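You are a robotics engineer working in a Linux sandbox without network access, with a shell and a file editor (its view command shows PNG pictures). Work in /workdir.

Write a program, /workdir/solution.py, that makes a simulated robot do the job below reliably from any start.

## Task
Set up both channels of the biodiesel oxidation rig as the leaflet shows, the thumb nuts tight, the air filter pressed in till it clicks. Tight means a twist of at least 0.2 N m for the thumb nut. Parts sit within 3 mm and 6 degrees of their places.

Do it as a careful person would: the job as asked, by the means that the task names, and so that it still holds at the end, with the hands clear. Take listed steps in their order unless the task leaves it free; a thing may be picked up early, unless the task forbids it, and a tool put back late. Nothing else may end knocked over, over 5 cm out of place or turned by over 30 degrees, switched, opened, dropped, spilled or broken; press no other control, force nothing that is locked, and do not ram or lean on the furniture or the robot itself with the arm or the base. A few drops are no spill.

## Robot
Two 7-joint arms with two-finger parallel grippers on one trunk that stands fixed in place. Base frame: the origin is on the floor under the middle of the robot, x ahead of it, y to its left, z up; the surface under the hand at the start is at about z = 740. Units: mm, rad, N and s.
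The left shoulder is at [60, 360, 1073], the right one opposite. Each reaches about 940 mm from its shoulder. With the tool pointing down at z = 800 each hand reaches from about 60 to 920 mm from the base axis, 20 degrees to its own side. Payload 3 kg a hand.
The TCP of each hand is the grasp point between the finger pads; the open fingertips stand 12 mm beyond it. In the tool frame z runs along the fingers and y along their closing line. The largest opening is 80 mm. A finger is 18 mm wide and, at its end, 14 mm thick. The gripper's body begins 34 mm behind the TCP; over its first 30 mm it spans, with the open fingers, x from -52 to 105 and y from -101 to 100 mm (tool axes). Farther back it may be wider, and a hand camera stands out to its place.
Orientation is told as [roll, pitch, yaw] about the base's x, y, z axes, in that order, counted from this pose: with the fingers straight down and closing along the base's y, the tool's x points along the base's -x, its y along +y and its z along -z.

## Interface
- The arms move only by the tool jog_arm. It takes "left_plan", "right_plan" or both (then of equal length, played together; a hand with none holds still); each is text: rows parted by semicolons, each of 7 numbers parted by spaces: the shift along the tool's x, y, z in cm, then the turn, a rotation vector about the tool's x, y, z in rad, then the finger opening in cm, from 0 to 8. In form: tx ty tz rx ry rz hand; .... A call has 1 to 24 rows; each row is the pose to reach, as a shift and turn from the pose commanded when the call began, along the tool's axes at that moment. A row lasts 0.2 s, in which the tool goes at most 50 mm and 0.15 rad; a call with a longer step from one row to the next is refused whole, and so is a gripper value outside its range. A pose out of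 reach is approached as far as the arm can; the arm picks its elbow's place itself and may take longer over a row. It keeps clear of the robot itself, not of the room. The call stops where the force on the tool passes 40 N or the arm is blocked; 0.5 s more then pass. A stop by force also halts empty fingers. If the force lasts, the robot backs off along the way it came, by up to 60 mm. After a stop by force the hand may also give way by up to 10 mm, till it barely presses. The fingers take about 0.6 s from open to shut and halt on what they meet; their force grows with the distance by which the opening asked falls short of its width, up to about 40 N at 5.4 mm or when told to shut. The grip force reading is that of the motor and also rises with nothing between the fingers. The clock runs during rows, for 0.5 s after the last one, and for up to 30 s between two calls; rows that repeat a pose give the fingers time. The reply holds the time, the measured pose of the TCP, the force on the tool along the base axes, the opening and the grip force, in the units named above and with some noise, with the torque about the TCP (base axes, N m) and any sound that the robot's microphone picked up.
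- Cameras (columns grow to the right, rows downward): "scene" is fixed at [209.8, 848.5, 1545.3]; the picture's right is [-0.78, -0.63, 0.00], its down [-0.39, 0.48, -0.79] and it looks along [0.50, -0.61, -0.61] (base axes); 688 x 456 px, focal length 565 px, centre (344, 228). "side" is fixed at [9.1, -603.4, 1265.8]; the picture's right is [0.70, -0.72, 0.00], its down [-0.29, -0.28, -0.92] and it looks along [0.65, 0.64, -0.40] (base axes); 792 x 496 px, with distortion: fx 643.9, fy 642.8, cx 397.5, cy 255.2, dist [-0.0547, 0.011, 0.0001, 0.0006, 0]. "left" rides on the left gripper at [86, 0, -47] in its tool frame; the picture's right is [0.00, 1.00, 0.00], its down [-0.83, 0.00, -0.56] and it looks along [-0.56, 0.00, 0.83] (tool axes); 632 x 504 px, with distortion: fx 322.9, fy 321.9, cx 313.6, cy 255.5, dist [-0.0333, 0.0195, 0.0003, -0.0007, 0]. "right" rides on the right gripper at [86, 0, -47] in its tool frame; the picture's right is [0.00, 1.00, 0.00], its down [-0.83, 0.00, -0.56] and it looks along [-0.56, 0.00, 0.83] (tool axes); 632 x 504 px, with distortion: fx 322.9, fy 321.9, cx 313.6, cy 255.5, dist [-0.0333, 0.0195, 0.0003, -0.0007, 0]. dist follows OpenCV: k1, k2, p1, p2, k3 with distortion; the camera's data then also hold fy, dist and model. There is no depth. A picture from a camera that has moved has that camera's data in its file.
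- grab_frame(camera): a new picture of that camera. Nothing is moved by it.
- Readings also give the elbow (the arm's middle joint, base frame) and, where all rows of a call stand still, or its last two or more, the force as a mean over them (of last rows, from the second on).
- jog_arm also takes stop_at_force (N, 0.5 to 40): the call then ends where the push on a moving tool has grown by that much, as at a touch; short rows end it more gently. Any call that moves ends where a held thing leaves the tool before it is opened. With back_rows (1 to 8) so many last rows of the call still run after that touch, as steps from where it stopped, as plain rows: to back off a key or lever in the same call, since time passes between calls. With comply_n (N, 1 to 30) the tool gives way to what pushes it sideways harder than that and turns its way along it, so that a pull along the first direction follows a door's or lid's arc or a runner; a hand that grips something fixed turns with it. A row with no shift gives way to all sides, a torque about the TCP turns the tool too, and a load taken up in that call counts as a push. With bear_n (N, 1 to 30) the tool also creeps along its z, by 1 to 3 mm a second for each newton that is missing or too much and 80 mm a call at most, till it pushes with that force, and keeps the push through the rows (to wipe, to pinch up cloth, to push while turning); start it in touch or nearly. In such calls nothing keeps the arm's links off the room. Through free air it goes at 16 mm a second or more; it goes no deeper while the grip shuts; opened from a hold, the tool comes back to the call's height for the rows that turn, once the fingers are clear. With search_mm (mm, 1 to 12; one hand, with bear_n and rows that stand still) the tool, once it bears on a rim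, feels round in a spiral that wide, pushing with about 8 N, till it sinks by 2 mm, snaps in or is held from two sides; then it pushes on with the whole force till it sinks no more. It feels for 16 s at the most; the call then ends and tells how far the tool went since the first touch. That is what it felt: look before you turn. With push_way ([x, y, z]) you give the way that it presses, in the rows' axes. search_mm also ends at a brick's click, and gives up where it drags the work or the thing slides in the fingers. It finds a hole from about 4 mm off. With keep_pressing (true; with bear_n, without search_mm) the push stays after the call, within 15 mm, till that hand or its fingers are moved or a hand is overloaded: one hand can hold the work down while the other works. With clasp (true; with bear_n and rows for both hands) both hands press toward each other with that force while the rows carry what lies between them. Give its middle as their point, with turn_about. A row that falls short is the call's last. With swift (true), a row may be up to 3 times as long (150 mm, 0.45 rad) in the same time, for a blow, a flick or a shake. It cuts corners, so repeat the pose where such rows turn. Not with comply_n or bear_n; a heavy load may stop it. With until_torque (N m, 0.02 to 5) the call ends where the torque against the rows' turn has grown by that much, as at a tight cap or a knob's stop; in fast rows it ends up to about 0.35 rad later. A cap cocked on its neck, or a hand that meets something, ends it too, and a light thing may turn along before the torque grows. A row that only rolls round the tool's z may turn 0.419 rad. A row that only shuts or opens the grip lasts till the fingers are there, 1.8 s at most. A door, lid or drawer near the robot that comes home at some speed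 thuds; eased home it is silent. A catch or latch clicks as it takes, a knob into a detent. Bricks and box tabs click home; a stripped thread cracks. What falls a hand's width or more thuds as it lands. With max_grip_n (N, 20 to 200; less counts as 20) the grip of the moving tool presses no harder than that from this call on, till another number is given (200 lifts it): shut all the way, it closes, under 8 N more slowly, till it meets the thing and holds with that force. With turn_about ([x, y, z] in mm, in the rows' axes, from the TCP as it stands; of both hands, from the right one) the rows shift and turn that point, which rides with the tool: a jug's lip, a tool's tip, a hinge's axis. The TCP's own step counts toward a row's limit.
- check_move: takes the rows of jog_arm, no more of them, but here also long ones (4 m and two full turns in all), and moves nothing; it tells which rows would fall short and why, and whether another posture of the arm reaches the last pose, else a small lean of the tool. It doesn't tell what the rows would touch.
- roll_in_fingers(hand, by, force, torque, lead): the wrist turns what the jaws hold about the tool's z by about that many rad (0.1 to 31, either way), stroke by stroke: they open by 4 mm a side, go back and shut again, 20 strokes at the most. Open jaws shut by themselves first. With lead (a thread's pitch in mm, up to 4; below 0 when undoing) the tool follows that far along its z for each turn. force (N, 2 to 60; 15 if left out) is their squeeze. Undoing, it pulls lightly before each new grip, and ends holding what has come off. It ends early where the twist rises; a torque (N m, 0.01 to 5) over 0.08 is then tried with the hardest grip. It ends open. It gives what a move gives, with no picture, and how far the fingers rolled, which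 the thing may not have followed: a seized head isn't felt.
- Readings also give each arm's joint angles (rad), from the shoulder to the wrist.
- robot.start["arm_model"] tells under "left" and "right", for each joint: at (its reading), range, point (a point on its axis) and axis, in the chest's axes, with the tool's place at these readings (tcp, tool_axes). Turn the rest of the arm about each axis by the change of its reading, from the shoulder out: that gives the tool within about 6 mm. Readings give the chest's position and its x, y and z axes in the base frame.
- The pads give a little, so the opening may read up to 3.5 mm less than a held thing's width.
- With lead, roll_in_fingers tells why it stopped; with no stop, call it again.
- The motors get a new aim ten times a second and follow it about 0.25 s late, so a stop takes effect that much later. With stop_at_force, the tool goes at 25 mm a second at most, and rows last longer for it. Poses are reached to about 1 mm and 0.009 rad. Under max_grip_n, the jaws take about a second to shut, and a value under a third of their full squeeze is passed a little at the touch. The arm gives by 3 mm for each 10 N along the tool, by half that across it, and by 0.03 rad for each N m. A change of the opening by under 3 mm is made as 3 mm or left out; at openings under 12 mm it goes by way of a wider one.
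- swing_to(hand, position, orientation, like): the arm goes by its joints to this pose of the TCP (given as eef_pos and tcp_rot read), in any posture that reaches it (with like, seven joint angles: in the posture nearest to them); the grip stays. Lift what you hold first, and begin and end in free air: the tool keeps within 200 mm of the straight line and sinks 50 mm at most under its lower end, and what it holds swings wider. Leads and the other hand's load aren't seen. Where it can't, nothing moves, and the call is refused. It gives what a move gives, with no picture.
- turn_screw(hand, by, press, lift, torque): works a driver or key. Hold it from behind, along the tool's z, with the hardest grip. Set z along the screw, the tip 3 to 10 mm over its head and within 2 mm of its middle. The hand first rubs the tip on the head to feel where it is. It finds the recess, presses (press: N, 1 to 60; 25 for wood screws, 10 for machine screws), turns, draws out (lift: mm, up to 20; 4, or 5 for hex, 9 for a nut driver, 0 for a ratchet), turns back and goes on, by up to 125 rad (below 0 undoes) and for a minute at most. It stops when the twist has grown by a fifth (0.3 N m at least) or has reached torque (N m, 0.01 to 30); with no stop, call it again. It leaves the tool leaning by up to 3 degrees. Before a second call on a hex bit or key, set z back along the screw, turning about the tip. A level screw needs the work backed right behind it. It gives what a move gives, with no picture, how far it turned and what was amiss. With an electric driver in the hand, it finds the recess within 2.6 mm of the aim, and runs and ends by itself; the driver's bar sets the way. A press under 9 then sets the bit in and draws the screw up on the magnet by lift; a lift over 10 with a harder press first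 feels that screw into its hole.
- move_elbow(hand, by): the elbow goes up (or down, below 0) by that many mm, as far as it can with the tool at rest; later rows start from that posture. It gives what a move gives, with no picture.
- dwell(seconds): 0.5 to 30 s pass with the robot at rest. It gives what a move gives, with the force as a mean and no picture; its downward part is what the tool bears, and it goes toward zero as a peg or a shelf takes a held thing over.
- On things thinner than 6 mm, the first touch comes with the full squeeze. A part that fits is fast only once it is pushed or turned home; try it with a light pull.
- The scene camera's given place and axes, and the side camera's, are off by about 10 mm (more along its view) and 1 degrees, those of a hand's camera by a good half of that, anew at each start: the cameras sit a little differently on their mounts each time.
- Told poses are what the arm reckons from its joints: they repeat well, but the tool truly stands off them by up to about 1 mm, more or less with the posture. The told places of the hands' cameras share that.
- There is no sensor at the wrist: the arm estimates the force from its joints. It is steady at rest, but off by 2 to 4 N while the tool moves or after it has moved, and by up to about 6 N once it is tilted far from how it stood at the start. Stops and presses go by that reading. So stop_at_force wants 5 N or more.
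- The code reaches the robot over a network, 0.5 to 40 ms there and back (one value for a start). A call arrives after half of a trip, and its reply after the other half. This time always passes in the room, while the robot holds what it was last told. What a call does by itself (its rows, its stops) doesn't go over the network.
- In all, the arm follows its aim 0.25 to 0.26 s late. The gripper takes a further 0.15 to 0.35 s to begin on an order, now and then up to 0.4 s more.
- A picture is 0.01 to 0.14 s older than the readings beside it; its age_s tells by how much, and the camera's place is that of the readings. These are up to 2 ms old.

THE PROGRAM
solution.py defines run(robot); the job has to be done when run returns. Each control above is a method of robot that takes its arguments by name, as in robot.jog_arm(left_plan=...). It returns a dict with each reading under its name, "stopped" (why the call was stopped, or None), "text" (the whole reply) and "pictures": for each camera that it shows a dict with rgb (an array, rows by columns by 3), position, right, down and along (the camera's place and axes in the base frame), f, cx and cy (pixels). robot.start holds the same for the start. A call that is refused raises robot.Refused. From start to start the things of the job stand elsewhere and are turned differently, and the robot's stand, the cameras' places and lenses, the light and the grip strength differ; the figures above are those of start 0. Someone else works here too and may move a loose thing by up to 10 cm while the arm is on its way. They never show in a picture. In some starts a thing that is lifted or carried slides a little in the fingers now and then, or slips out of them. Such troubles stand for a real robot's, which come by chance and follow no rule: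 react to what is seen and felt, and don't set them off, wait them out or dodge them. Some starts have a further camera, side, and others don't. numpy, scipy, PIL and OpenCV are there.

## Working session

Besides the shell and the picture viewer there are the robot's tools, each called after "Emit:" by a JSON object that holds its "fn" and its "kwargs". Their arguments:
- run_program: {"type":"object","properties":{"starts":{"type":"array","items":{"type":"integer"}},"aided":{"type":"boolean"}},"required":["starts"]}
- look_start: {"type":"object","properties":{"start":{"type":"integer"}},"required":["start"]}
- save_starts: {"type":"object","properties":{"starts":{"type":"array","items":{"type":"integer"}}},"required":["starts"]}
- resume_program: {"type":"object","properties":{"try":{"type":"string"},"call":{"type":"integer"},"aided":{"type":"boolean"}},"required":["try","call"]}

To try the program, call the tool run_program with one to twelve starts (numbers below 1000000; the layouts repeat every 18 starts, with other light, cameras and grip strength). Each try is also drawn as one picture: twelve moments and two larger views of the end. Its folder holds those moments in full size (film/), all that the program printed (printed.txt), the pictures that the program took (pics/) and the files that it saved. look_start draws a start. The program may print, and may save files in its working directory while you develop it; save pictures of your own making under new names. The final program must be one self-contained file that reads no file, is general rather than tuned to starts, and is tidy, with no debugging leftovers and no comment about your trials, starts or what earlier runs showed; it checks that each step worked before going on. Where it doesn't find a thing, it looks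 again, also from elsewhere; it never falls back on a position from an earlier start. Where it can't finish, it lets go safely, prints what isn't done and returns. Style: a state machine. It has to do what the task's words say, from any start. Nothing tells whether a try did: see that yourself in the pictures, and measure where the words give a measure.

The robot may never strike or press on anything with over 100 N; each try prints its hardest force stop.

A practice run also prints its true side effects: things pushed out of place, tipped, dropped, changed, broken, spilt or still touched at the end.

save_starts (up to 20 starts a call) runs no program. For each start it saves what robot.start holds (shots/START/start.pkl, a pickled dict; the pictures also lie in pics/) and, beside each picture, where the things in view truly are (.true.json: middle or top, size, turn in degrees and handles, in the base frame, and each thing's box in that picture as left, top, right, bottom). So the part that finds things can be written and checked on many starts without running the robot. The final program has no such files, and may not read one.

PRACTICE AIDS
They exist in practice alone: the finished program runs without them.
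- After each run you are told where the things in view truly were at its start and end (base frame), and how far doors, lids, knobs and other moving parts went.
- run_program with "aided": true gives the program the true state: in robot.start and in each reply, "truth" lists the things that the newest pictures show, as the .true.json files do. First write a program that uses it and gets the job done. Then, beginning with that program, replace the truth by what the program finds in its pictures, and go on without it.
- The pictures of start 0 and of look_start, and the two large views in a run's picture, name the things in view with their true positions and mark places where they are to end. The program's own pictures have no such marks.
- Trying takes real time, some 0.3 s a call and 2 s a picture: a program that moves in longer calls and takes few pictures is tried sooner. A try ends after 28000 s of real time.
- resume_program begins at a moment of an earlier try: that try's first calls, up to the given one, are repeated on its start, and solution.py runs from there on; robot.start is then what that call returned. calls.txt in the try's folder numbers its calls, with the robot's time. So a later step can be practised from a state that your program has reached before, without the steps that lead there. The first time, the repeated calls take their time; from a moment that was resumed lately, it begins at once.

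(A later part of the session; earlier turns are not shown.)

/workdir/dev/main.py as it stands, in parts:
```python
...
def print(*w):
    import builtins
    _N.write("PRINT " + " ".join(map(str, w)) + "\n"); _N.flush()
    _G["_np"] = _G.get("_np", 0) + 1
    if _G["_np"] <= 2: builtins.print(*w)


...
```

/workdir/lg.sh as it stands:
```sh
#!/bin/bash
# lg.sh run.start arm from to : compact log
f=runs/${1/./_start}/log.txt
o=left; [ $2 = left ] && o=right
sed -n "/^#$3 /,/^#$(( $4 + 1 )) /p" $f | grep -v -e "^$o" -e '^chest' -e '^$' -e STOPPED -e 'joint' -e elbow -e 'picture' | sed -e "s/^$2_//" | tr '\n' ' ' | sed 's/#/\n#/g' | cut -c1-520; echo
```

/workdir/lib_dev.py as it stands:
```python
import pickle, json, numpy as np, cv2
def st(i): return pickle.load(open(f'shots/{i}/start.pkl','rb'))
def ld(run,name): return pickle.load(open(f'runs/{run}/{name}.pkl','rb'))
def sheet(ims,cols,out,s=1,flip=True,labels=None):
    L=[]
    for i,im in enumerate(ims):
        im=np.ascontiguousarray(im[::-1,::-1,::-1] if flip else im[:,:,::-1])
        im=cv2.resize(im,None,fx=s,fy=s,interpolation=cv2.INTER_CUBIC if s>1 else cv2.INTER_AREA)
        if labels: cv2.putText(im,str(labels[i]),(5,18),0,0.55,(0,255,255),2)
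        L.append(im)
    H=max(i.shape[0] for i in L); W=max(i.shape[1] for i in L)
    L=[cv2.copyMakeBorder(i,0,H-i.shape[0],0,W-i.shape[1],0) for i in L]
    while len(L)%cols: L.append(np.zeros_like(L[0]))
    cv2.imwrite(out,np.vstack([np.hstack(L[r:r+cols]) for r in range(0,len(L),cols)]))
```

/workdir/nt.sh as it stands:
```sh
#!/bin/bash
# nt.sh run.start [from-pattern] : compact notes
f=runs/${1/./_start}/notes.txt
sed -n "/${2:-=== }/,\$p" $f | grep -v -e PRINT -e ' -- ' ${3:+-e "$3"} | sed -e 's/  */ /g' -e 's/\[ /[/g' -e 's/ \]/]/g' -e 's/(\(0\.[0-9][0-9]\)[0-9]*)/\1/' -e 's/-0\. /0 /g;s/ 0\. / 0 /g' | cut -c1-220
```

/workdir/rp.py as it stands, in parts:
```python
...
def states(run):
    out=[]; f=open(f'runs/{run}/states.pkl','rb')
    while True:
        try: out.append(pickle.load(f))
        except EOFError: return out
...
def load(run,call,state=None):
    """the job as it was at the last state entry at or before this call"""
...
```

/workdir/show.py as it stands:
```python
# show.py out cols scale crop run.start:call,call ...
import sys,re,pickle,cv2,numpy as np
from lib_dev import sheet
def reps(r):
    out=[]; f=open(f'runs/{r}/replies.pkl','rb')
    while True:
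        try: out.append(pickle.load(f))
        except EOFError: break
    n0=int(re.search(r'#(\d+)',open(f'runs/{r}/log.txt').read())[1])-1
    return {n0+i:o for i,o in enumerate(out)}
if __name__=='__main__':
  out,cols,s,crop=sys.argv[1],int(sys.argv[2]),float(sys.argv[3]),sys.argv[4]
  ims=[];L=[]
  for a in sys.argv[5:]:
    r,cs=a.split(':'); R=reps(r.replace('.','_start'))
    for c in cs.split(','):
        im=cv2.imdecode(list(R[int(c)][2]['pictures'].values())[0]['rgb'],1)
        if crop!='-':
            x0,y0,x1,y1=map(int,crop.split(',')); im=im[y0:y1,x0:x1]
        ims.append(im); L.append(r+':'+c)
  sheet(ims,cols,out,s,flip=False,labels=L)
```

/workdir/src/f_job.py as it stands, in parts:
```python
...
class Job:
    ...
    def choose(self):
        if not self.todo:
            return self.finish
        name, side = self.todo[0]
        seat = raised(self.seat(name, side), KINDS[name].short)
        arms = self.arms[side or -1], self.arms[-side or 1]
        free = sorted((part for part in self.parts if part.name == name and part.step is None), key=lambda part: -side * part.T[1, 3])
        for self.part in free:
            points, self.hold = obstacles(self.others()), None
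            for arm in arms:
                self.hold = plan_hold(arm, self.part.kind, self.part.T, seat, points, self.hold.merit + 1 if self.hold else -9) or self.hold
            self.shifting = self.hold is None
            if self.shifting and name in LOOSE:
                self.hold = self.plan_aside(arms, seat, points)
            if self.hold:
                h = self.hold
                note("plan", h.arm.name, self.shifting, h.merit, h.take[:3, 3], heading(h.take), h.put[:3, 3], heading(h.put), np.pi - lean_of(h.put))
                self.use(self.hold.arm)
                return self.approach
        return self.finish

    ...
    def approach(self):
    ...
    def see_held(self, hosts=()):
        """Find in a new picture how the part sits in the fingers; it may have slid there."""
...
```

View /workdir/start0/pics/000_scene.png

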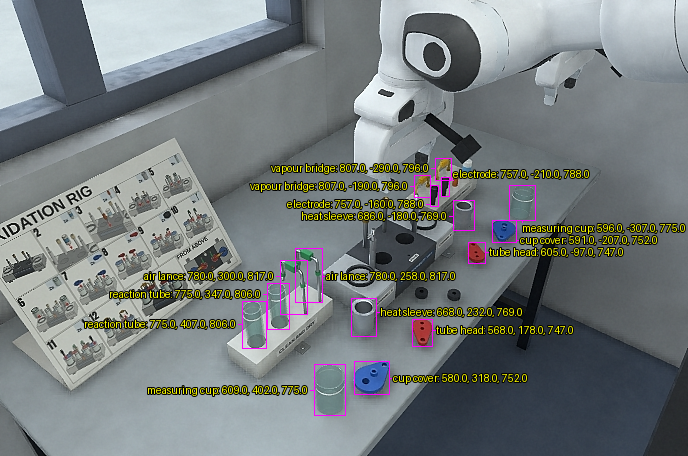

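```bash
cd /workdir && ./nt.sh 010.0 "" "look" | head -220
```

```text
=== [('filter', 0)] call 26 t=38
 26 plan right False 0.95 [755.96 -322.46 832.07] 0.04 [775.32 47.61 853.07] -2.32 0.16
 28 located (0.80, ([-0.24, 0.02, 0 , 1.34, 0.73, -0.]))
 30 down None [-0.08 -0.03 -0.01 0 0 -0.]
 31 gap 20.60 [-0.1 1. -0.3]
 32 gripped [0.81] [112.] [0.16 0.2 0.01 -4.52 3.11 -0.] [-0.06 0.15 -0.]
 34 carried None 20.60
 35 in hand 0.83 0.85 [0.07 0.02 -0.06 0.35 3.72 0.84] [0.19 0.01 -0.19 0.34 5.63 0.57]
 36 hover [1.23 0.14 16.87]
 37 lowered False [0.05 -0.25 8.77] [-0.3 -0.4 -1.7]
 45 touched [0.47 0.27 2.11] [0.8 0.5 0.2] stopped in row 13 (left hand): the force on the tool changed by as much as was asked; the commanded pose now lies on the row's line, as far along as the tool got
 46 pressed [1.27 -0.63 1.21] [-7.5 3.3 27.5] heard: snap
 48 check [0.87] [156.] [-0.38 0.51 1.01 0.38 1.51 -1.46]
=== [('probe', 0)] call 48 t=86
 48 plan right False 9.84 [756.18 -267.46 808.07] 0.13 [687.32 47.94 821.07] 0.04 0.00
 51 located (0.96, ([0.16, -0.12, -0.02, 0.78, -2.86, -0.]))
 53 down None [-0.54 -0.07 -0.64 0 0. 0.]
 54 gap 13.00 [0.5 0.3 0.1]
 55 gripped [0.86] [37.] [0.17 0.01 0 0.48 1.68 0.02] [0.73 0.27 1.1]
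 56 carried None 13.00
 57 in hand 0.85 0.84 [0.04 0.04 0 -0.29 0.66 0.31] [0.08 0.04 -0.02 -0.35 1.36 0.23]
 58 hover [-0.51 -0.2 40.51]
 59 lowered False [0.44 0.05 -0.69] [-3.5 -2.4 6.7]
 62 check [0.94] [74.] [-0.01 0.06 0.14 1.46 -1.9 0.7]
=== [('sleeve', -1)] call 62 t=110
 62 plan right False 5.82 [685.38 -181.81 800.07] 0.26 [725.16 5.8 810.07] 1.09 0.00
 64 located (0.92, ([-0.34, -0.21, 0 , 0 , 0 , 0.]))
 66 down None [-0.04 0.32 -0.31 0 0. -0.]
 67 gap 44.60 [-0.1 -0.6 0.1]
 68 gripped [0.92] [123.] [-0.64 0.61 0 0. 0 -0.01] [0.3 0.21 -0.04]
 69 carried None 44.60
 70 in hand 0.94 0.95 [0.06 0.08 -0.02 0.04 -2.59 0.5] [0.12 0.07 -0.06 -0.07 -3.35 0.14]
 71 hover [0.74 0.09 49.03]
 72 lowered True [0.04 -0.29 0.03] [-1.3 -1.3 -0.6]
 75 check [0.93] [80.] [0.27 0.03 0.27 3.71 -0.08 -0.]
=== [('sleeve', 1)] call 75 t=133
 75 plan left False 5.79 [668.56 229.75 800.07] -1.66 [725.47 89.8 810.07] -1.09 0.00
 78 located (0.82, ([0.06, 0.05, 0 , 0 , 0 , 0.]))
 80 down None [-0.29 -0.19 0.33 0 0 0.]
 81 gap 44.90 [1.3 -2.2 1.6]
 82 gripped [0.76] [123.] [0.27 -0.13 0 0. 0 -0.] [-0.33 0.58 -0.54]
 83 carried None 44.90
 84 in hand 0.77 0.78 [0.1 -0.05 0.02 0.32 1.47 0.86] [0.17 -0.05 -0.03 0.18 1.57 0.48]
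 85 hover [-0.21 0.41 49.28]
 86 lowered True [0.31 -0.29 0.38] [0.3 -0.7 1.3]
 89 check [0.93] [91.] [0.08 -0.31 0.67 -2.08 -2.04 -0.]
=== [('tube', -1)] call 89 t=161
 89 plan left False 9.71 [775.34 344.9 858.07] -1.00 [725.16 5.8 865.07] -0.75 0.00
 91 located (0.41, ([1.91, 0.03, -0.01, 6.52, -2.38, 0.01]))
 93 down None [0.52 0.02 0.03 0 0 -0.]
 94 gap 31.40 [1.3 -0.9 2.]
 95 gripped [0.44] [117.] [0.92 -0.47 0.01 5.18 1.63 1.92] [-1.25 0.45 -0.13]
 96 carried None 31.40
 97 in hand 0.47 0.65 [-0.05 -0.03 -0.04 0.51 -3.36 -0.26] [-0.73 0.1 0.87 -3.52 52.07 0.35]
 98 hover [0.5 -0.2 59.09]
 99 lowered True [0.58 -0.22 53.69] [0.5 0.5 0.]
 100 in hand 0.55 0.55 [0. -0.02 -0.03 0.64 1.2 1.62] [0.03 -0.03 -0.11 1.05 6.15 2.13]
 101 searched [-1.17 2.62 -0.02] [2.8 0.8 -0.5] stopped in row 2 (left hand): it sank and bears again, or is held from two sides; the commanded pose is now the measured one
 102 lowered True [-0.47 2.71 0.1] [1.4 -0.7 0.7]
 105 check [0.6] [168.] [-0.25 0.23 0.11 -0.99 -4.8 0.32]
=== [('tube', 1)] call 105 t=190
 105 plan left False 9.88 [775.4 404.9 858.07] 0.48 [725.47 89.8 865.07] -0.75 0.00
 107 located (0.51, ([2.62, 1.76, -0.02, 6.03, 2.02, 0.]))
 109 down None [-0.16 -0.43 0.51 0 0 0.]
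 110 gap 31.70 [3. -0.5 1.5]
 111 gripped [0.45] [123.] [-0.44 -0.17 0 -0.63 -0.02 0.] [0.73 0.52 -0.46]
 112 carried None 31.70
 113 in hand 0.46 0.64 [0.11 0.04 0.05 -0.25 6.26 0.67] [-1.58 -0.06 2.12 0.95 70.65 -0.24]
 114 hover [0.6 -0.66 60.14]
 115 lowered True [0.8 -0.57 52.24] [0.7 -0.3 0.4]
 116 in hand 0.54 0.54 [-0.02 -0.04 -0.04 0.24 -0.81 -1.73] [2.26 0.06 -2.07 -0.12 33.23 3.83]
 117 searched [0.39 1.21 -1.51] [0.9 0.1 2.4] stopped in row 2 (left hand): it sank and bears again, or is held from two sides; the commanded pose is now the measured one
 118 lowered False [0.71 0.66 -1.22] [2.7 -1.8 5.4]
 121 check [0.65] [168.] [-0.27 0.5 0.49 -6.02 -3.15 0.76]
=== [('cup', 1)] call 121 t=220
 121 plan left False 9.81 [610.06 400.34 804.07] 0.09 [725.75 164.8 859.07] -0.92 0.00
 123 located (0.50, ([-0.69, -0.69, 0 , 0 , 0 , 0.]))
 125 down None [0.33 0.14 0.28 0 0 0.]
 126 gap 49.90 [2.3 -0.5 0.4]
 127 gripped [0.53] [188.] [0.18 0.58 0 0. 0 0.71] [-0.42 0.19 -0.32]
 128 carried None 49.90
 129 in hand 0.54 0.37 [0.02 0.03 0 -0.13 -4.59 -0.39] [-0.18 -0.03 0.9 0.49 33.25 0.02]
 130 hover [0. 0.43 11.92]
 131 lowered True [0.7 0.03 0.02] [0.8 -0.3 1.7]
 134 check [0.65] [223.] [0.14 0.02 0.64 -9.84 -2.03 -12.76]
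=== [('cup', -1)] call 134 t=239
 134 plan right False 9.86 [594.53 -308.66 804.07] 0.09 [724.88 -69.2 859.07] 0.87 0.00
 137 located (0.61, ([-0.24, -0.82, 0 , 0 , 0 , 0.]))
 139 down None [0.07 0.01 0.45 0 0. -0.]
 140 gap 49.40 [0.2 -0.1 -0.3]
 141 gripped [0.56] [185.] [0.16 0.25 0 0. 0 6.67] [-0.06 0.11 -0.14]
 142 carried None 49.40
 143 in hand 0.64 0.64 [0.01 0.08 -0.16 -0.65 -7.35 0.45] [0.18 0.06 -0.2 -0.3 -13.82 0.05]
 144 hover [0.09 -0.36 12.6]
 145 lowered True [0.35 0.17 -0.2] [-0.2 -0.6 -1.2]
 148 check [0.64] [223.] [0.15 0.41 0.11 1.18 -0.99 11.19]
=== [('cover', -1)] call 148 t=260
 148 plan right False 6.87 [593.83 -219.2 756.57] -1.25 [724.88 -69.2 874.57] -1.57 0.00
 150 located (0.86, ([0.4 , 0.22, 0 , 0 , 0 , -1.5]))
 152 down None [0.14 -0.25 0.12 0 0 -0.]
 153 gap 52.80 [0.9 -1.3 2.]
 154 gripped [0.94] [183.] [-0.02 0.29 -0.02 0 0. 2.14] [-0.19 0.21 -0.32]
 155 carried None 52.80
 156 in hand 0.95 0.94 [-0.16 0.04 0.17 -0.29 2.35 -0.09] [-0.3 0.06 0.3 0 1.75 0.21]
 157 hover [0.14 0.45 30.63]
 158 lowered True [0.47 0.28 0.03] [-0.4 -1.3 -2.2]
 161 check [0.93] [208.] [0.4 -0.48 0 -2.24 -1.42 -1.8]
=== [('cover', 1)] call 161 t=281
 161 plan left False 6.91 [581.85 327.09 756.57] 1.47 [725.75 164.8 874.57] 1.57 0.00
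 164 located (0.78, ([0.1 , -0.77, 0 , 0 , 0 , 3.05]))
 166 down None [-0.4 -0.27 -0.45 0 0 0.]
 167 gap 53.00 [1.6 0.8 0.4]
 168 gripped [0.87] [187.] [0.13 -0.65 -0.02 0 0. 0.61] [0.95 0.57 -0.03]
 169 carried None 53.00
 170 in hand 0.92 0.89 [-0.09 0.07 0.21 -0.37 2.81 0.02] [-0.48 0.01 0.54 0.13 1. 0.47]
 171 hover [0.11 0.33 31.37]
 172 lowered True [-0.07 -0.17 0.37] [1.6 -0.8 2.1]
 175 check [0.75] [209.] [-0.4 0.33 -0.23 0.41 -5.12 4.15]
=== [('head', 1)] call 175 t=304
 175 plan left False 5.90 [575.77 166.33 757.07] -0.74 [725.47 89.8 883.07] -1.33 0.00
 177 located (0.92, ([-0.46, 0.2 , 0 , 0 , 0 , -0.62]))
 179 down None [-0.26 0.37 -0.16 0 0 0.]
 180 gap 36.70 [2.4 0.2 1.3]
 181 gripped [0.92] [136.] [0.35 1.01 -0.02 0 0. 14.86] [0.57 0.64 -0.02]
 182 carried None 36.70
 183 in hand 0.82 0.83 [0 -0.02 0.12 -0.12 0.19 -2.02] [-0.24 0.01 0.28 -0.11 -2.03 -1.58]
 184 hover [-0.61 -0.07 23.18]
 185 lowered True [0.16 -0.16 4.07] [1.3 -1.3 1.1]
 186 in hand 0.74 0.64 [-0.15 0.1 -0.01 -2.9 -5.25 -3.85] [-0.28 0.12 0.16 -2.19 -14.98 -1.3]
 187 searched [-0.14 0.19 -0.19] [2. -1.5 0.8] stopped in row 2 (left hand): it sank and bears again, or is held from two sides; the commanded pose is now the measured one
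 188 lowered True [0.12 -0.25 -0.19] [2.1 0.8 0.8]
 191 check [0.84] [151.] [0.18 0.11 0.1 -2.51 -2.67 -24.58]
=== [('head', -1)] call 191 t=333
 191 plan right True 9.67 [604.43 -98.77 757.07] 0.69 [604.41 -194.25 757.07] -0.02 0.00
 194 located (0.99, ([-0.23, -0.34, 0 , 0 , 0 , 0.23]))
 196 down None [-0.31 -0.11 -0.32 0 0 0.]
 197 gap 61.70 [-0.8 -0.1 -1.4]
=== [('head', -1)] call 201 t=352
 201 plan right False 6.14 [604.45 -181.75 757.07] 1.33 [725.16 5.8 883.07] 1.33 0.00
 203 located (0.99, ([-0.43, -0.1 , 0 , 0 , 0 , 4.25]))
 205 down None [-0.56 0.29 0.07 0.01 0 0.]
 206 gap 36.70 [-0.3 0.3 -1.1]
 207 gripped [0.87] [135.] [0.29 -0.64 -0.01 0 0. -8.44] [0.87 0.14 -0.18]
 208 carried None 36.70
 209 in hand 0.82 0.81 [-0.06 0.01 0.07 -0.13 0.68 0.27] [-0.77 0.05 0.54 -0.17 -0.02 1.55]
 210 hover [0.21 0.01 22.9]
 211 lowered True [-0.29 -0.05 3.7] [-0.2 0.3 -0.3]
 212 in hand 0.84 0.81 [-0.06 0 0.02 -0.68 -3.18 -2.11] [-0.75 0.06 0.44 -0.01 -1.77 2.19]
 213 searched [0.49 -0.83 -0.65] [0.3 -0.3 -0.3] stopped in row 2 (right hand): it sank and bears again, or is held from two sides; the commanded pose is now the measured one
 214 lowered True [0.25 -0.15 -0.54] [-0.4 -0.5 -0.1]
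 217 check [0.96] [152.] [0.25 0.55 -0.04 -1.62 -4.28 3.32]
=== [('nut', -1)] call 217 t=377
 217 plan right False 7.76 [573.46 48.8 756.07] 0.65 [725.03 -29.2 897.07] 1.52 0.00
 219 located (0.98, ([-0.14, 0.15, 0 , 0 , 0 , 0.]))
 221 down None [0.35 0.71 -0.2 0 0. -0.]
 222 gap 25.00 [-1.6 -2.6 -0.7]
 223 gripped [0.92] [59.] [-0.68 0.52 0 0. 0 -0.] [-0.09 0.11 0.52]
 224 carried None 25.00
 225 in hand 0.97 0.97 [-0.04 0.05 -0.04 -0.05 -0.37 -0.32] [-0.05 0.05 -0.03 -0.04 -0.92 -0.28]
 226 hover [-0.15 -0.12 14.66]
 227 lowered True [0.25 -0.32 9.66] [0. -0.5 -0.3]
 228 rolled ['fingers rolled: 18.675', 'strokes: 7'] [-0.01 -0.23 6.66]
 229 rolled ['fingers rolled: 15.708', 'strokes: 6'] [0.05 -0.38 2.96]
 230 rolled ['strokes: 5', 'stopped: the twist at the wrist rose to the torque asked for'] [0.03 -0.2 2.07]
 233 check [0.96] [83.] [-0.07 -0.12 -0.12 0.9 -1.27 -0.44]
=== [('nut', 1)] call 233 t=569
 233 plan left False 7.70 [628.3 85.19 756.07] -0.13 [725.6 124.8 897.07] -1.53 0.00
 236 located (0.86, ([-0.18, 0.11, 0 , 0 , 0 , 0.]))
 238 down None [0.14 0.59 0.16 0 0 0.]
 239 gap 24.00 [1.8 -0.1 0.]
 240 gripped [0.78] [52.] [0.14 0.89 0 0 0. 0.] [-0.21 0.18 -0.11]
 241 carried None 24.00
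 242 in hand 0.79 0.77 [-0.02 0.06 0.02 -0.13 0.71 -0.35] [0.02 0.08 -0.11 -0.09 23.18 0.29]
 243 hover [-0.32 -0.12 14.59]
 244 lowered True [-0.35 -0.26 8.09] [1.3 -0.6 1.]
 245 rolled ['fingers rolled: 18.326', 'strokes: 7'] [-0.94 0.27 5.19]
 246 rolled ['fingers rolled: 15.533', 'strokes: 6'] [-0.54 0.45 2.59]
 247 rolled ['strokes: 5', 'stopped: the twist at the wrist rose to the torque asked for'] [0.14 -0.22 2.69]
 250 check [0.83] [82.] [0.03 -0.18 -0.09 0.6 -0.08 -0.49]
=== [('lance', -1)] call 250 t=764
 250 plan left False 7.54 [779.76 255.9 887.57] -0.00 [750.45 12.58 918.57] 0.00 0.00
 252 located (0.93, ([0.2 , -0.28, -0.01, -1.83, 8.72, -7.59]))
 254 down None [0.03 -0.1 0.68 0 0 -0.]
 255 gap 11.30 [0. -0.1 0.5]
 256 gripped [0.86] [84.] [-0.07 0.14 0 -4.2 0.85 -11.07] [0.03 0.1 -0.26]
 257 carried None 11.30
 258 in hand 0.85 0.83 [0.04 0.02 0.05 -0.94 0.9 1.32] [0.13 0.02 0.01 -0.45 -16.4 1.48]
 259 hover [-0.15 0.16 109.57]
 260 lowered True [0.31 -0.49 13.37] [1.3 0.5 1.2]
 261 in hand 0.72 0.68 [-0.01 0.03 -0.03 -0.67 -0.89 0.91] [0.15 0.02 0.87 0.31 -68.07 1.79]
 262 searched [1.46 -0.15 0.85] [-0.7 0.8 1.] stopped in row 2 (left hand): it sank and bears again, or is held from two sides; the commanded pose is now the measured one
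 263 lowered True [-0.11 -0.45 1.87] [-5.1 0.9 3.3]
 266 check [0.96] [84.] [0.05 -0.13 -0.01 0.23 1.01 3.06]
=== [('lance', 1)] call 266 t=792
 266 plan left False 9.89 [779.8 297.9 887.57] -0.00 [750.31 82.8 918.57] -0.01 0.00
 268 located (0.91, ([0.29, -0.33, -0.02, -2.24, 8.22, -8.07]))
 270 down None [0.26 -0.28 0.44 0 0 -0.]
 271 gap 11.30 [0.9 -0.5 1.2]
 272 gripped [0.88] [85.] [-0.04 0.05 0 -2.49 -0.52 -10.69] [-0.05 0.15 -0.45]
 273 carried None 11.30
 274 in hand 0.82 0.91 [0.06 0.01 0.05 0.19 2.55 1.07] [-0.64 0.02 0.78 0.29 10.89 0.86]
 275 hover [-0.59 0.29 108.81]
 276 lowered True [-0.54 0.01 2.39] [1.7 -0.7 0.7]
 277 in hand 0.77 0.77 [-0.02 0.02 -0.04 -0.43 -1.48 0.15] [-0.02 0.02 -0.03 -0.24 -2.25 0.62]
 278 searched [-1.29 0.64 1.06] [1.3 -0.4 9.9] chest axes: [[1.0, 0.0, 0.0001], [0.0, 1.0, 0.0], [-0.0001, 0.0, 1.0]]
```

```bash
cd /workdir && cat off.py; cat > o9.py <<'EOF'
import rp
from rp import *
rp.VERB=True
import sys
for run in ('010.0','010.13','010.5'):
    S=states(run.replace('.','_start'))
    for n,name,_ in S:
        if name in('approach','align'):
            job=load(run,n,name)
            if job.part.name not in('tube','cup'): continue
            print('==',run,n,name,job.part.name)
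            if name=='approach':
                job.travel=lambda *a,**k:None
                arm=job.arm; arm.gap=job.hold.width+16
                job.approach()
            else: job.see_held()
EOF
python3 o9.py 2>&1 | grep -v ^look
```

```text
# offline helpers
import pickle, json, time, sys, re, numpy as np, cv2, glob
from lib_dev import sheet, st
for f in sorted(glob.glob('src/[a-z]_*.py')): exec(compile(open(f).read(),f,'exec'))
np.set_printoptions(precision=2,suppress=True,linewidth=200)
def replies(run):
    out=[]; f=open(f'runs/{run}/replies.pkl','rb')
    while True:
        try: n,kw,o=pickle.load(f)
        except EOFError: break
        for p in o['pictures'].values(): p['rgb']=cv2.imdecode(p['rgb'],1)
        out.append((n,kw,o))
    return out
class Fake:
    def __init__(s,start): s.start=start
def draw(v,bodies,scene,s=2,crop=None):
    im=cv2.resize(v.rgb,None,fx=s,fy=s,interpolation=cv2.INTER_CUBIC); U=[np.zeros((0,2))]
    for b in bodies:
        i,_,px,_=v.edges_of(b,scene); U.append(px)
        for u in px: cv2.circle(im,tuple(int(x) for x in (u+.5)*s*16-8),14 if s<3 else 20,(255,0,255),-1,cv2.LINE_AA,4)
    U=np.vstack(U)
    if crop and len(U):
        lo=np.maximum((U.min(0)-crop)*s,0).astype(int); hi=((U.max(0)+crop)*s).astype(int); im=im[lo[1]:hi[1],lo[0]:hi[0]]
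    return im
== 010.0 89 approach tube
== 010.0 96 align tube
== 010.0 105 approach tube
== 010.0 112 align tube
== 010.0 121 approach cup
== 010.0 128 align cup
== 010.0 135 approach cup
== 010.0 142 align cup
== 010.13 89 approach tube
== 010.13 96 align tube
== 010.13 102 approach tube
== 010.13 109 align tube
== 010.5 89 approach tube
== 010.5 96 align tube
== 010.5 102 approach tube
```

```bash
cd /workdir && echo 'import off; off.note=note' >> rp.py && python3 o9.py 2>&1 | grep -v ^look
```

```text
== 010.0 89 approach tube
located (np.float64(0.6875462640910388), array([ 0.38, -0.16, -0.01,  0.78,  1.27, -0.  ]))
== 010.0 96 align tube
in hand 0.34 0.71 [-0.03 -0.06 -0.04  0.28 -2.17 -0.  ] [  0.82   0.02   0.8   -0.25 -18.85   0.15]
== 010.0 105 approach tube
located (np.float64(0.7518983605789812), array([ 1.24, -0.03,  0.01, -1.07, -3.58,  0.  ]))
== 010.0 112 align tube
in hand 0.29 0.68 [ 0.06  0.07 -0.02 -0.69  7.72  0.68] [ 1.12 -0.02  0.74 -0.05 -2.32  0.74]
== 010.0 121 approach cup
located (np.float64(0.6343466530383473), array([-0.58, -0.47,  0.  ,  0.  ,  0.  ,  0.  ]))
== 010.0 128 align cup
in hand 0.63 0.59 [ 0.03  0.1   0.02  0.02 -1.51 -0.16] [ 0.81  0.12 -0.68 -0.85 -2.34 -1.69]
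== 010.0 135 approach cup
located (np.float64(0.6907947701467595), array([-0.14, -0.47,  0.  ,  0.  ,  0.  ,  0.  ]))
== 010.0 142 align cup
in hand 0.76 0.78 [ 0.01  0.06 -0.04 -0.76 -2.81  0.41] [ 0.04  0.05 -0.06 -0.7  -3.59  0.28]
== 010.13 89 approach tube
located (np.float64(0.7784805646225742), array([ 1.21, -0.09, -0.01,  1.28, -4.64,  0.  ]))
== 010.13 96 align tube
in hand 0.31 0.75 [ 0.05 -0.09  0.06  2.21  0.69  0.66] [ 2.34 -0.02 -0.29 -0.91 29.26  0.48]
== 010.13 102 approach tube
located (np.float64(0.8405366662430437), array([ 1.46, -0.65,  0.01, -3.46, -4.54,  0.01]))
== 010.13 109 align tube
in hand 0.75 0.72 [-0.29 -0.03 -0.39 -1.08 -3.5  -0.72] [-0.63  0.01 -0.23 -0.6  -2.81  0.38]
== 010.5 89 approach tube
located (np.float64(0.7380596143469963), array([  1.93,   0.03,  -0.01,   2.14, -12.23,   0.01]))
== 010.5 96 align tube
in hand 0.41 0.76 [ 0.09 -0.01  0.11 -0.79  1.77  0.16] [ 0.95  0.07  0.72 -0.78 -8.74  0.71]
== 010.5 102 approach tube
located (np.float64(0.7806324022545662), array([ 1.01, -0.23,  0.02,  1.46, -1.48, -0.  ]))
```

```bash
cd /workdir && ./nt.sh 010.5 "" "look" | tail -22; ./lg.sh 010.5 left 107 110; ./nt.sh 010.6 "" "look" | tail -28;  grep -c . runs/010_start6/calls.txt; ./lg.sh 010.6 left 80 84; ./lg.sh 010.6 right 66 70
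```

```text
 84 in hand 0.90 0.91 [0.16 0.03 0.05 0.53 0.1 1.43] [0.26 0.05 0 0.42 -0.25 0.96]
 85 hover [-0.23 -0.42 49.58]
 86 lowered True [0.4 -0.42 -0.02] [0.4 3. 1.8]
 89 check [0.98] [84.] [-0.34 -0.27 0.4 -2.29 -4.01 -0.]
=== [('tube', -1)] call 89 t=158
 89 plan left False 9.70 [774.99 349.26 857.91] -1.00 [725.35 9.96 864.91] -0.74 0.00
 91 located (0.47, ([2.31, -1.02, -0.01, -0.84, -5.42, 0.02]))
 93 down None [0.23 -0.07 0.27 0 0. -0.]
 94 gap 31.50 [0. 1.1 0.]
 95 gripped [0.51] [120.] [0.63 -0.55 0.01 5.5 3.11 1.08] [-1.11 0.17 -0.36]
 96 carried None 31.50
 97 in hand 0.58 0.57 [-0.02 0.04 -0.04 -0.53 1.67 -0.34] [-1.48 -0.03 1.56 0.38 70.83 -0.08]
 98 hover [-0.02 0.27 58.64]
 99 lowered True [0.7 -0.12 0.44] [0.3 0.3 1.8]
 102 check [0.64] [168.] [-0.18 -0.38 1.88 -5.9 -9.32 -2.78]
=== [('tube', 1)] call 102 t=180
 102 plan left False 9.88 [774.82 409.26 857.91] 0.48 [725.58 93.96 864.91] -0.74 0.00
 104 located (0.54, ([1.26, 0.51, -0.04, 4.82, -1.47, 0.01]))
 106 down None [0.68 0.03 0.23 0 0. -0.]
 107 gap 31.90 [0.5 1.5 1.1]
 108 gripped [0.39] [124.] [0.67 -0.07 0.01 7.09 12.14 2.24] [-1. -0.49 -0.28]
 109 carried stopped in row 4 (left hand): the held thing left the tool; the commanded pose is now the measured one 0.00

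#107 jog_arm {'left_plan': '3 rows .. -0.00110 0.00000 -0.00107 -0.00000 0.00000 0.00000 0.00000'} time_s: 188.5 eef_pos: [774.9, 408.0, 857.5] tcp_rot: [0.0, -0.002, 0.485] force: [0.5, 1.5, 1.1] mean force: [0.43, 1.42, 1.11] wrist_torque: [-0.14, 0.02, 0.04] finger_gap: 31.9 grasp_force: 40.1 
#108 grab_frame {'camera': 'left'} taken 
#109 jog_arm {'left_plan': '21 rows .. 19.03480 -25.48768 -7.52324 0.02171 0.00481 1.22802 0.00000'} time_s: 189.9 eef_pos: [775.7, 408.0, 956.4] tcp_rot: [0.0, -0.002, 0.485] force: [-0.4, 1.1, 0.6] wrist_torque: [-0.21, 0.03, -0.16] finger_gap: 0.0 grasp_force: 19.8 stopped in row 4 (left hand): the held thing left the tool; the commanded pose is now the measured one 

 30 down None [0.05 -0.03 0.02 0 0 0.]
 31 gap 20.70 [0.1 0.3 0.5]
 32 gripped [0.82] [112.] [-0.25 -0.03 0 -3.79 -0.4 -1.54] [-0.11 -0.07 0.01]
 34 carried None 20.70
 35 in hand 0.81 0.87 [0.06 0.02 -0.04 -0.11 1.16 0.33] [0.17 0.01 -0.15 -0.16 1.2 0.18]
 36 hover [-0.85 0.6 15.82]
 37 lowered False [-0.46 0 8.32] [-1.8 1.4 0.9]
 45 touched [0.56 0.42 1.55] [-0.4 -0.3 0.5] stopped in row 11 (left hand): the force on the tool changed by as much as was asked; the commanded pose now lies on the row's line, as far along as the tool got
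 46 pressed [1.56 0.12 0.55] [-7.2 3.2 28.2] heard: snap
 48 check [0.91] [156.] [-0.32 0.37 0.78 0.39 1.24 -2.36]
=== [('probe', 0)] call 48 t=86
 48 plan right False 9.84 [756.35 -267.99 807.64] 0.13 [687. 47.44 820.64] 0.04 0.00
 51 located (0.94, ([0.19, -0.13, -0.02, 0.78, -3.63, 0.]))
 53 down None [0.18 -0.59 -0.01 0 0 -0.]
 54 gap 12.90 [-0.3 0.4 1.]
 55 gripped [0.75] [36.] [0.19 -0.35 0 0.35 0.36 -0.04] [-0.49 0.31 0.17]
 56 carried None 12.90
 57 in hand 0.88 0.85 [0.01 -0.01 -0.02 -0.07 0.64 0.37] [0.75 -0.04 -0.53 -0.05 -3.06 -0.14]
 58 hover [0.14 -0.56 40.83]
 59 lowered True [-0.16 0.96 -0.27] [-0.8 0.2 0.5]
 62 check [0.97] [74.] [-0.16 0.35 -0.01 0.22 -3.15 0.82]
=== [('sleeve', -1)] call 62 t=110
 62 plan right False 5.82 [658.35 -183.45 799.64] 0.31 [724.91 5.35 809.64] 1.09 0.00
 64 located (0.87, ([-0.21, 0 , 0 , 0 , 0 , 0.]))
 66 down None [-0.19 0.33 -0.12 0 0 -0.]
 67 gap 44.70 [-0.1 -1. 0.7]
 68 gripped [0.89] [122.] [0.08 -0.13 0.01 0 0. -0.01] [-0.37 -0.05 0.36]
 69 carried stopped in row 4 (right hand): the held thing left the tool; the commanded pose is now the measured one 0.00
69


#66 jog_arm {'right_plan': '4 rows .. 0.02690 -0.00563 1.61753 -0.00182 0.00005 0.00111 5.50000', 'stop_at_force': 8} time_s: 118.7 eef_pos: [658.7, -180.5, 799.8] tcp_rot: [-0.004, 0.0, 0.312] force: [-0.4, 2.1, 1.6] wrist_torque: [-0.24, -0.13, 0.08] finger_gap: 54.6 grasp_force: 0.3 
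#67 jog_arm {'right_plan': '3 rows .. -0.00072 0.00001 -0.00100 -0.00000 -0.00000 0.00000 0.00000'} time_s: 120.3 eef_pos: [658.4, -181.4, 800.1] tcp_rot: [0.002, 0.0, 0.309] force: [-0.1, -1.0, 0.7] mean force: [-0.24, -0.35, 0.78] wrist_torque: [0.03, 0.08, 0.01] finger_gap: 44.7 grasp_force: 38.6 
#68 grab_frame {'camera': 'right'} taken 
#69 jog_arm {'right_plan': '17 rows .. -12.04369 15.91676 -6.75046 0.00024 -0.00118 -0.78186 0.00000'} time_s: 121.9 eef_pos: [658.7, -180.9, 902.2] tcp_rot: [-0.002, 0.005, 0.311] force: [0.2, -0.1, -0.3] wrist_torque: [0.04, -0.11, -0.03] finger_gap: 0.0 grasp_force: 30.1 stopped in row 4 (right hand): the held thing left the tool; the commanded pose is now the measured one 
```

```bash
cd /workdir && cat runs/010_start5/printed.txt; ls runs/010_start5/film; for r in runs/00[89]_* runs/010_*; do echo $r $(grep -c "left the tool" $r/log.txt) $(grep -c "^=== " $r/notes.txt); done; cat o7.py; cat shots/0/pics/000_scene.true.json | head -c 1500
```

```text
Not done: the reaction tube of channel A
Not done: the measuring cup of channel A
00_0s.png
01_12s.png
02_31s.png
03_47s.png
04_63s.png
05_77s.png
06_100s.png
07_114s.png
08_130s.png
09_146s.png
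10_177s.png
11_190s.png
runs/008_start13 0 1
runs/008_start5 0 1
runs/008_start6 0 1
runs/008_start8 0 1
runs/009_start13 0 5
runs/009_start5 0 5
runs/009_start6 0 3
runs/009_start8 0 4
runs/010_start0 0 17
runs/010_start13 0 6
runs/010_start5 2 6
runs/010_start6 2 3
from off import *
import ast
def layout(i):
    txt=re.split(r'\n(?=\d+ \[)','\n'+open('layouts.txt').read())[i+1]
    return [(m[0],ast.literal_eval(m[1]),float(m[2])) for m in re.findall(r"\('([a-z ]+)', (\([^)]*\))\) (-?[\d.]+)",txt)]
def mkjob(i):
    d=st(i); job=Job(Fake(d)); job.rig=Body(SHAPES['rig'],pose(725,50,740))
    for n,T in (('glass rack',pose(776,341.5,740)),('electrode rack',pose(777,-245,740))):
        job.racks.append(Body(SHAPES[n],T)); job.parts+=[Part(k,T@s) for k,s in SLOTS[n]]
    for n,p,a in layout(i):
        k=n.split()[-1]
        if k in LOOSE: job.parts.append(Part(k,pose(p[0],p[1],740,np.radians(a) if k in('cover','head') else 0)@pose(-{'cover':11,'head':12.5}.get(k,0))))
    job.parts+=[Part('nut',pose(573,49,740)),Part('nut',pose(628,85,740))]
    job.use=lambda arm:setattr(job,'arm',arm)
    return job
if __name__=='__main__':
  for i in range(18):
    job=mkjob(i); out=[]
    while job.todo:
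        t=time.time(); s=job.choose(); arm=job.arm; p=job.part; pts=obstacles(job.others()); B=hand_boxes(job.hold.width+5); t=time.time()-t
        if s.__name__!='approach': print(i,'FAIL',job.todo[0],untwist(p.T)); break
        job.take,job.put=job.hold.take,job.hold.put; job.held=inv(job.take)@p.T; arm.aim=job.take; arm.opening=p.kind.width; t1=time.time()
        c=clearance(pts,job.take,hand_boxes(job.hold.width+TAKE))
        if job.shifting:
            out.append('shift %s w%.0f clr%.1f'%(job.todo[0],job.hold.width,c)); p.T=job.put@job.held; continue
        if c<5: out.append('%s clr %.1f'%(job.todo[0],c))
        if i==0:
          W=plan_way(arm,raised(job.home(),p.kind.entries[0]+12),pts,Body(p.shape,job.held))
          print(job.todo[0],arm.name,'take yaw %4.0f clr %.1f sp %3.0f'%(np.degrees(heading(job.take)),c,arm.spare_reach(job.take)),'| put yaw %4.0f clr %.1f sp %3.0f'%(np.degrees(heading(job.put)),clearance(pts,job.put,B),arm.spare_reach(job.put)),'pitch %.2f'%untwist(pose(yaw=-heading(job.put))@job.put@DOWN)[4],'rise',(apply(inv(p.T),job.take[:3,3])-p.kind.grip)[2].round(1),'way',[(round(w[2,3]),round(arm.spare_reach(w))) for w in W],'t %.1f %.1f'%(t,time.time()-t1))
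        p.T=job.home()@job.held; p.step=job.todo.pop(0)
        if i and p.step==('head',-1): break
    print(i,out)
{"time_s": 0.0, "things": [{"name": "heat sleeve", "centre": [668.0, 232.0, 769.0], "size": [46.0, 46.0, 58.0], "yaw": -104.0, "tilt": 0, "foot_top_z": [740.0, 798.0], "box": [351, 298, 376, 336]}, {"name": "reaction tube", "centre": [775.0, 407.0, 806.0], "size": [32.0, 32.0, 120.0], "yaw": -90.0, "tilt": 0, "foot_top_z": [746.0, 866.0], "box": [242, 301, 266, 348]}, {"name": "measuring cup", "centre": [609.0, 402.0, 775.0], "size": [50.0, 50.0, 70.0], "yaw": -86.0, "tilt": 0, "foot_top_z": [740.0, 810.0], "box": [314, 364, 345, 415]}, {"name": "cup cover", "centre": [580.0, 318.0, 752.0], "size": [76.0, 54.0, 23.0], "yaw": -95.0, "tilt": 0, "foot_top_z": [740.0, 763.0], "box": [354, 361, 389, 394]}, {"name": "tube head", "centre": [568.0, 178.0, 747.0], "size": [63.0, 38.0, 15.0], "yaw": 124.0, "tilt": 0, "foot_top_z": [740.0, 755.0], "box": [412, 319, 432, 346]}, {"name": "air lance", "centre": [780.0, 300.0, 817.0], "size": [60.0, 12.0, 147.0], "yaw": 0.0, "tilt": 2, "foot_top_z": [742.0, 891.0], "box": [280, 260, 307, 314]}, {"name": "electrode", "centre": [757.0, -160.0, 788.0], "size": [18.0, 18.0, 84.0], "yaw": -90.0, "tilt": 0, "foot_top_z": [746.0, 830.0], "box": [430, 185, 438, 206]}, {"name": "vapour bridge", "centre": [807.0, -190.0, 796.0], "size": [66.0, 12.0, 56.0], "yaw": -90.0, "tilt": 0, "foot_top_z": [768.0, 824.0], "box": [414, 175, 430, 197]}, {"name": "heat sleeve", "centre": [686.0, -180.0, 769.0], "size": [46.0, 46.0, 58.0], "yaw": -109.0, "tilt": 0, 
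```

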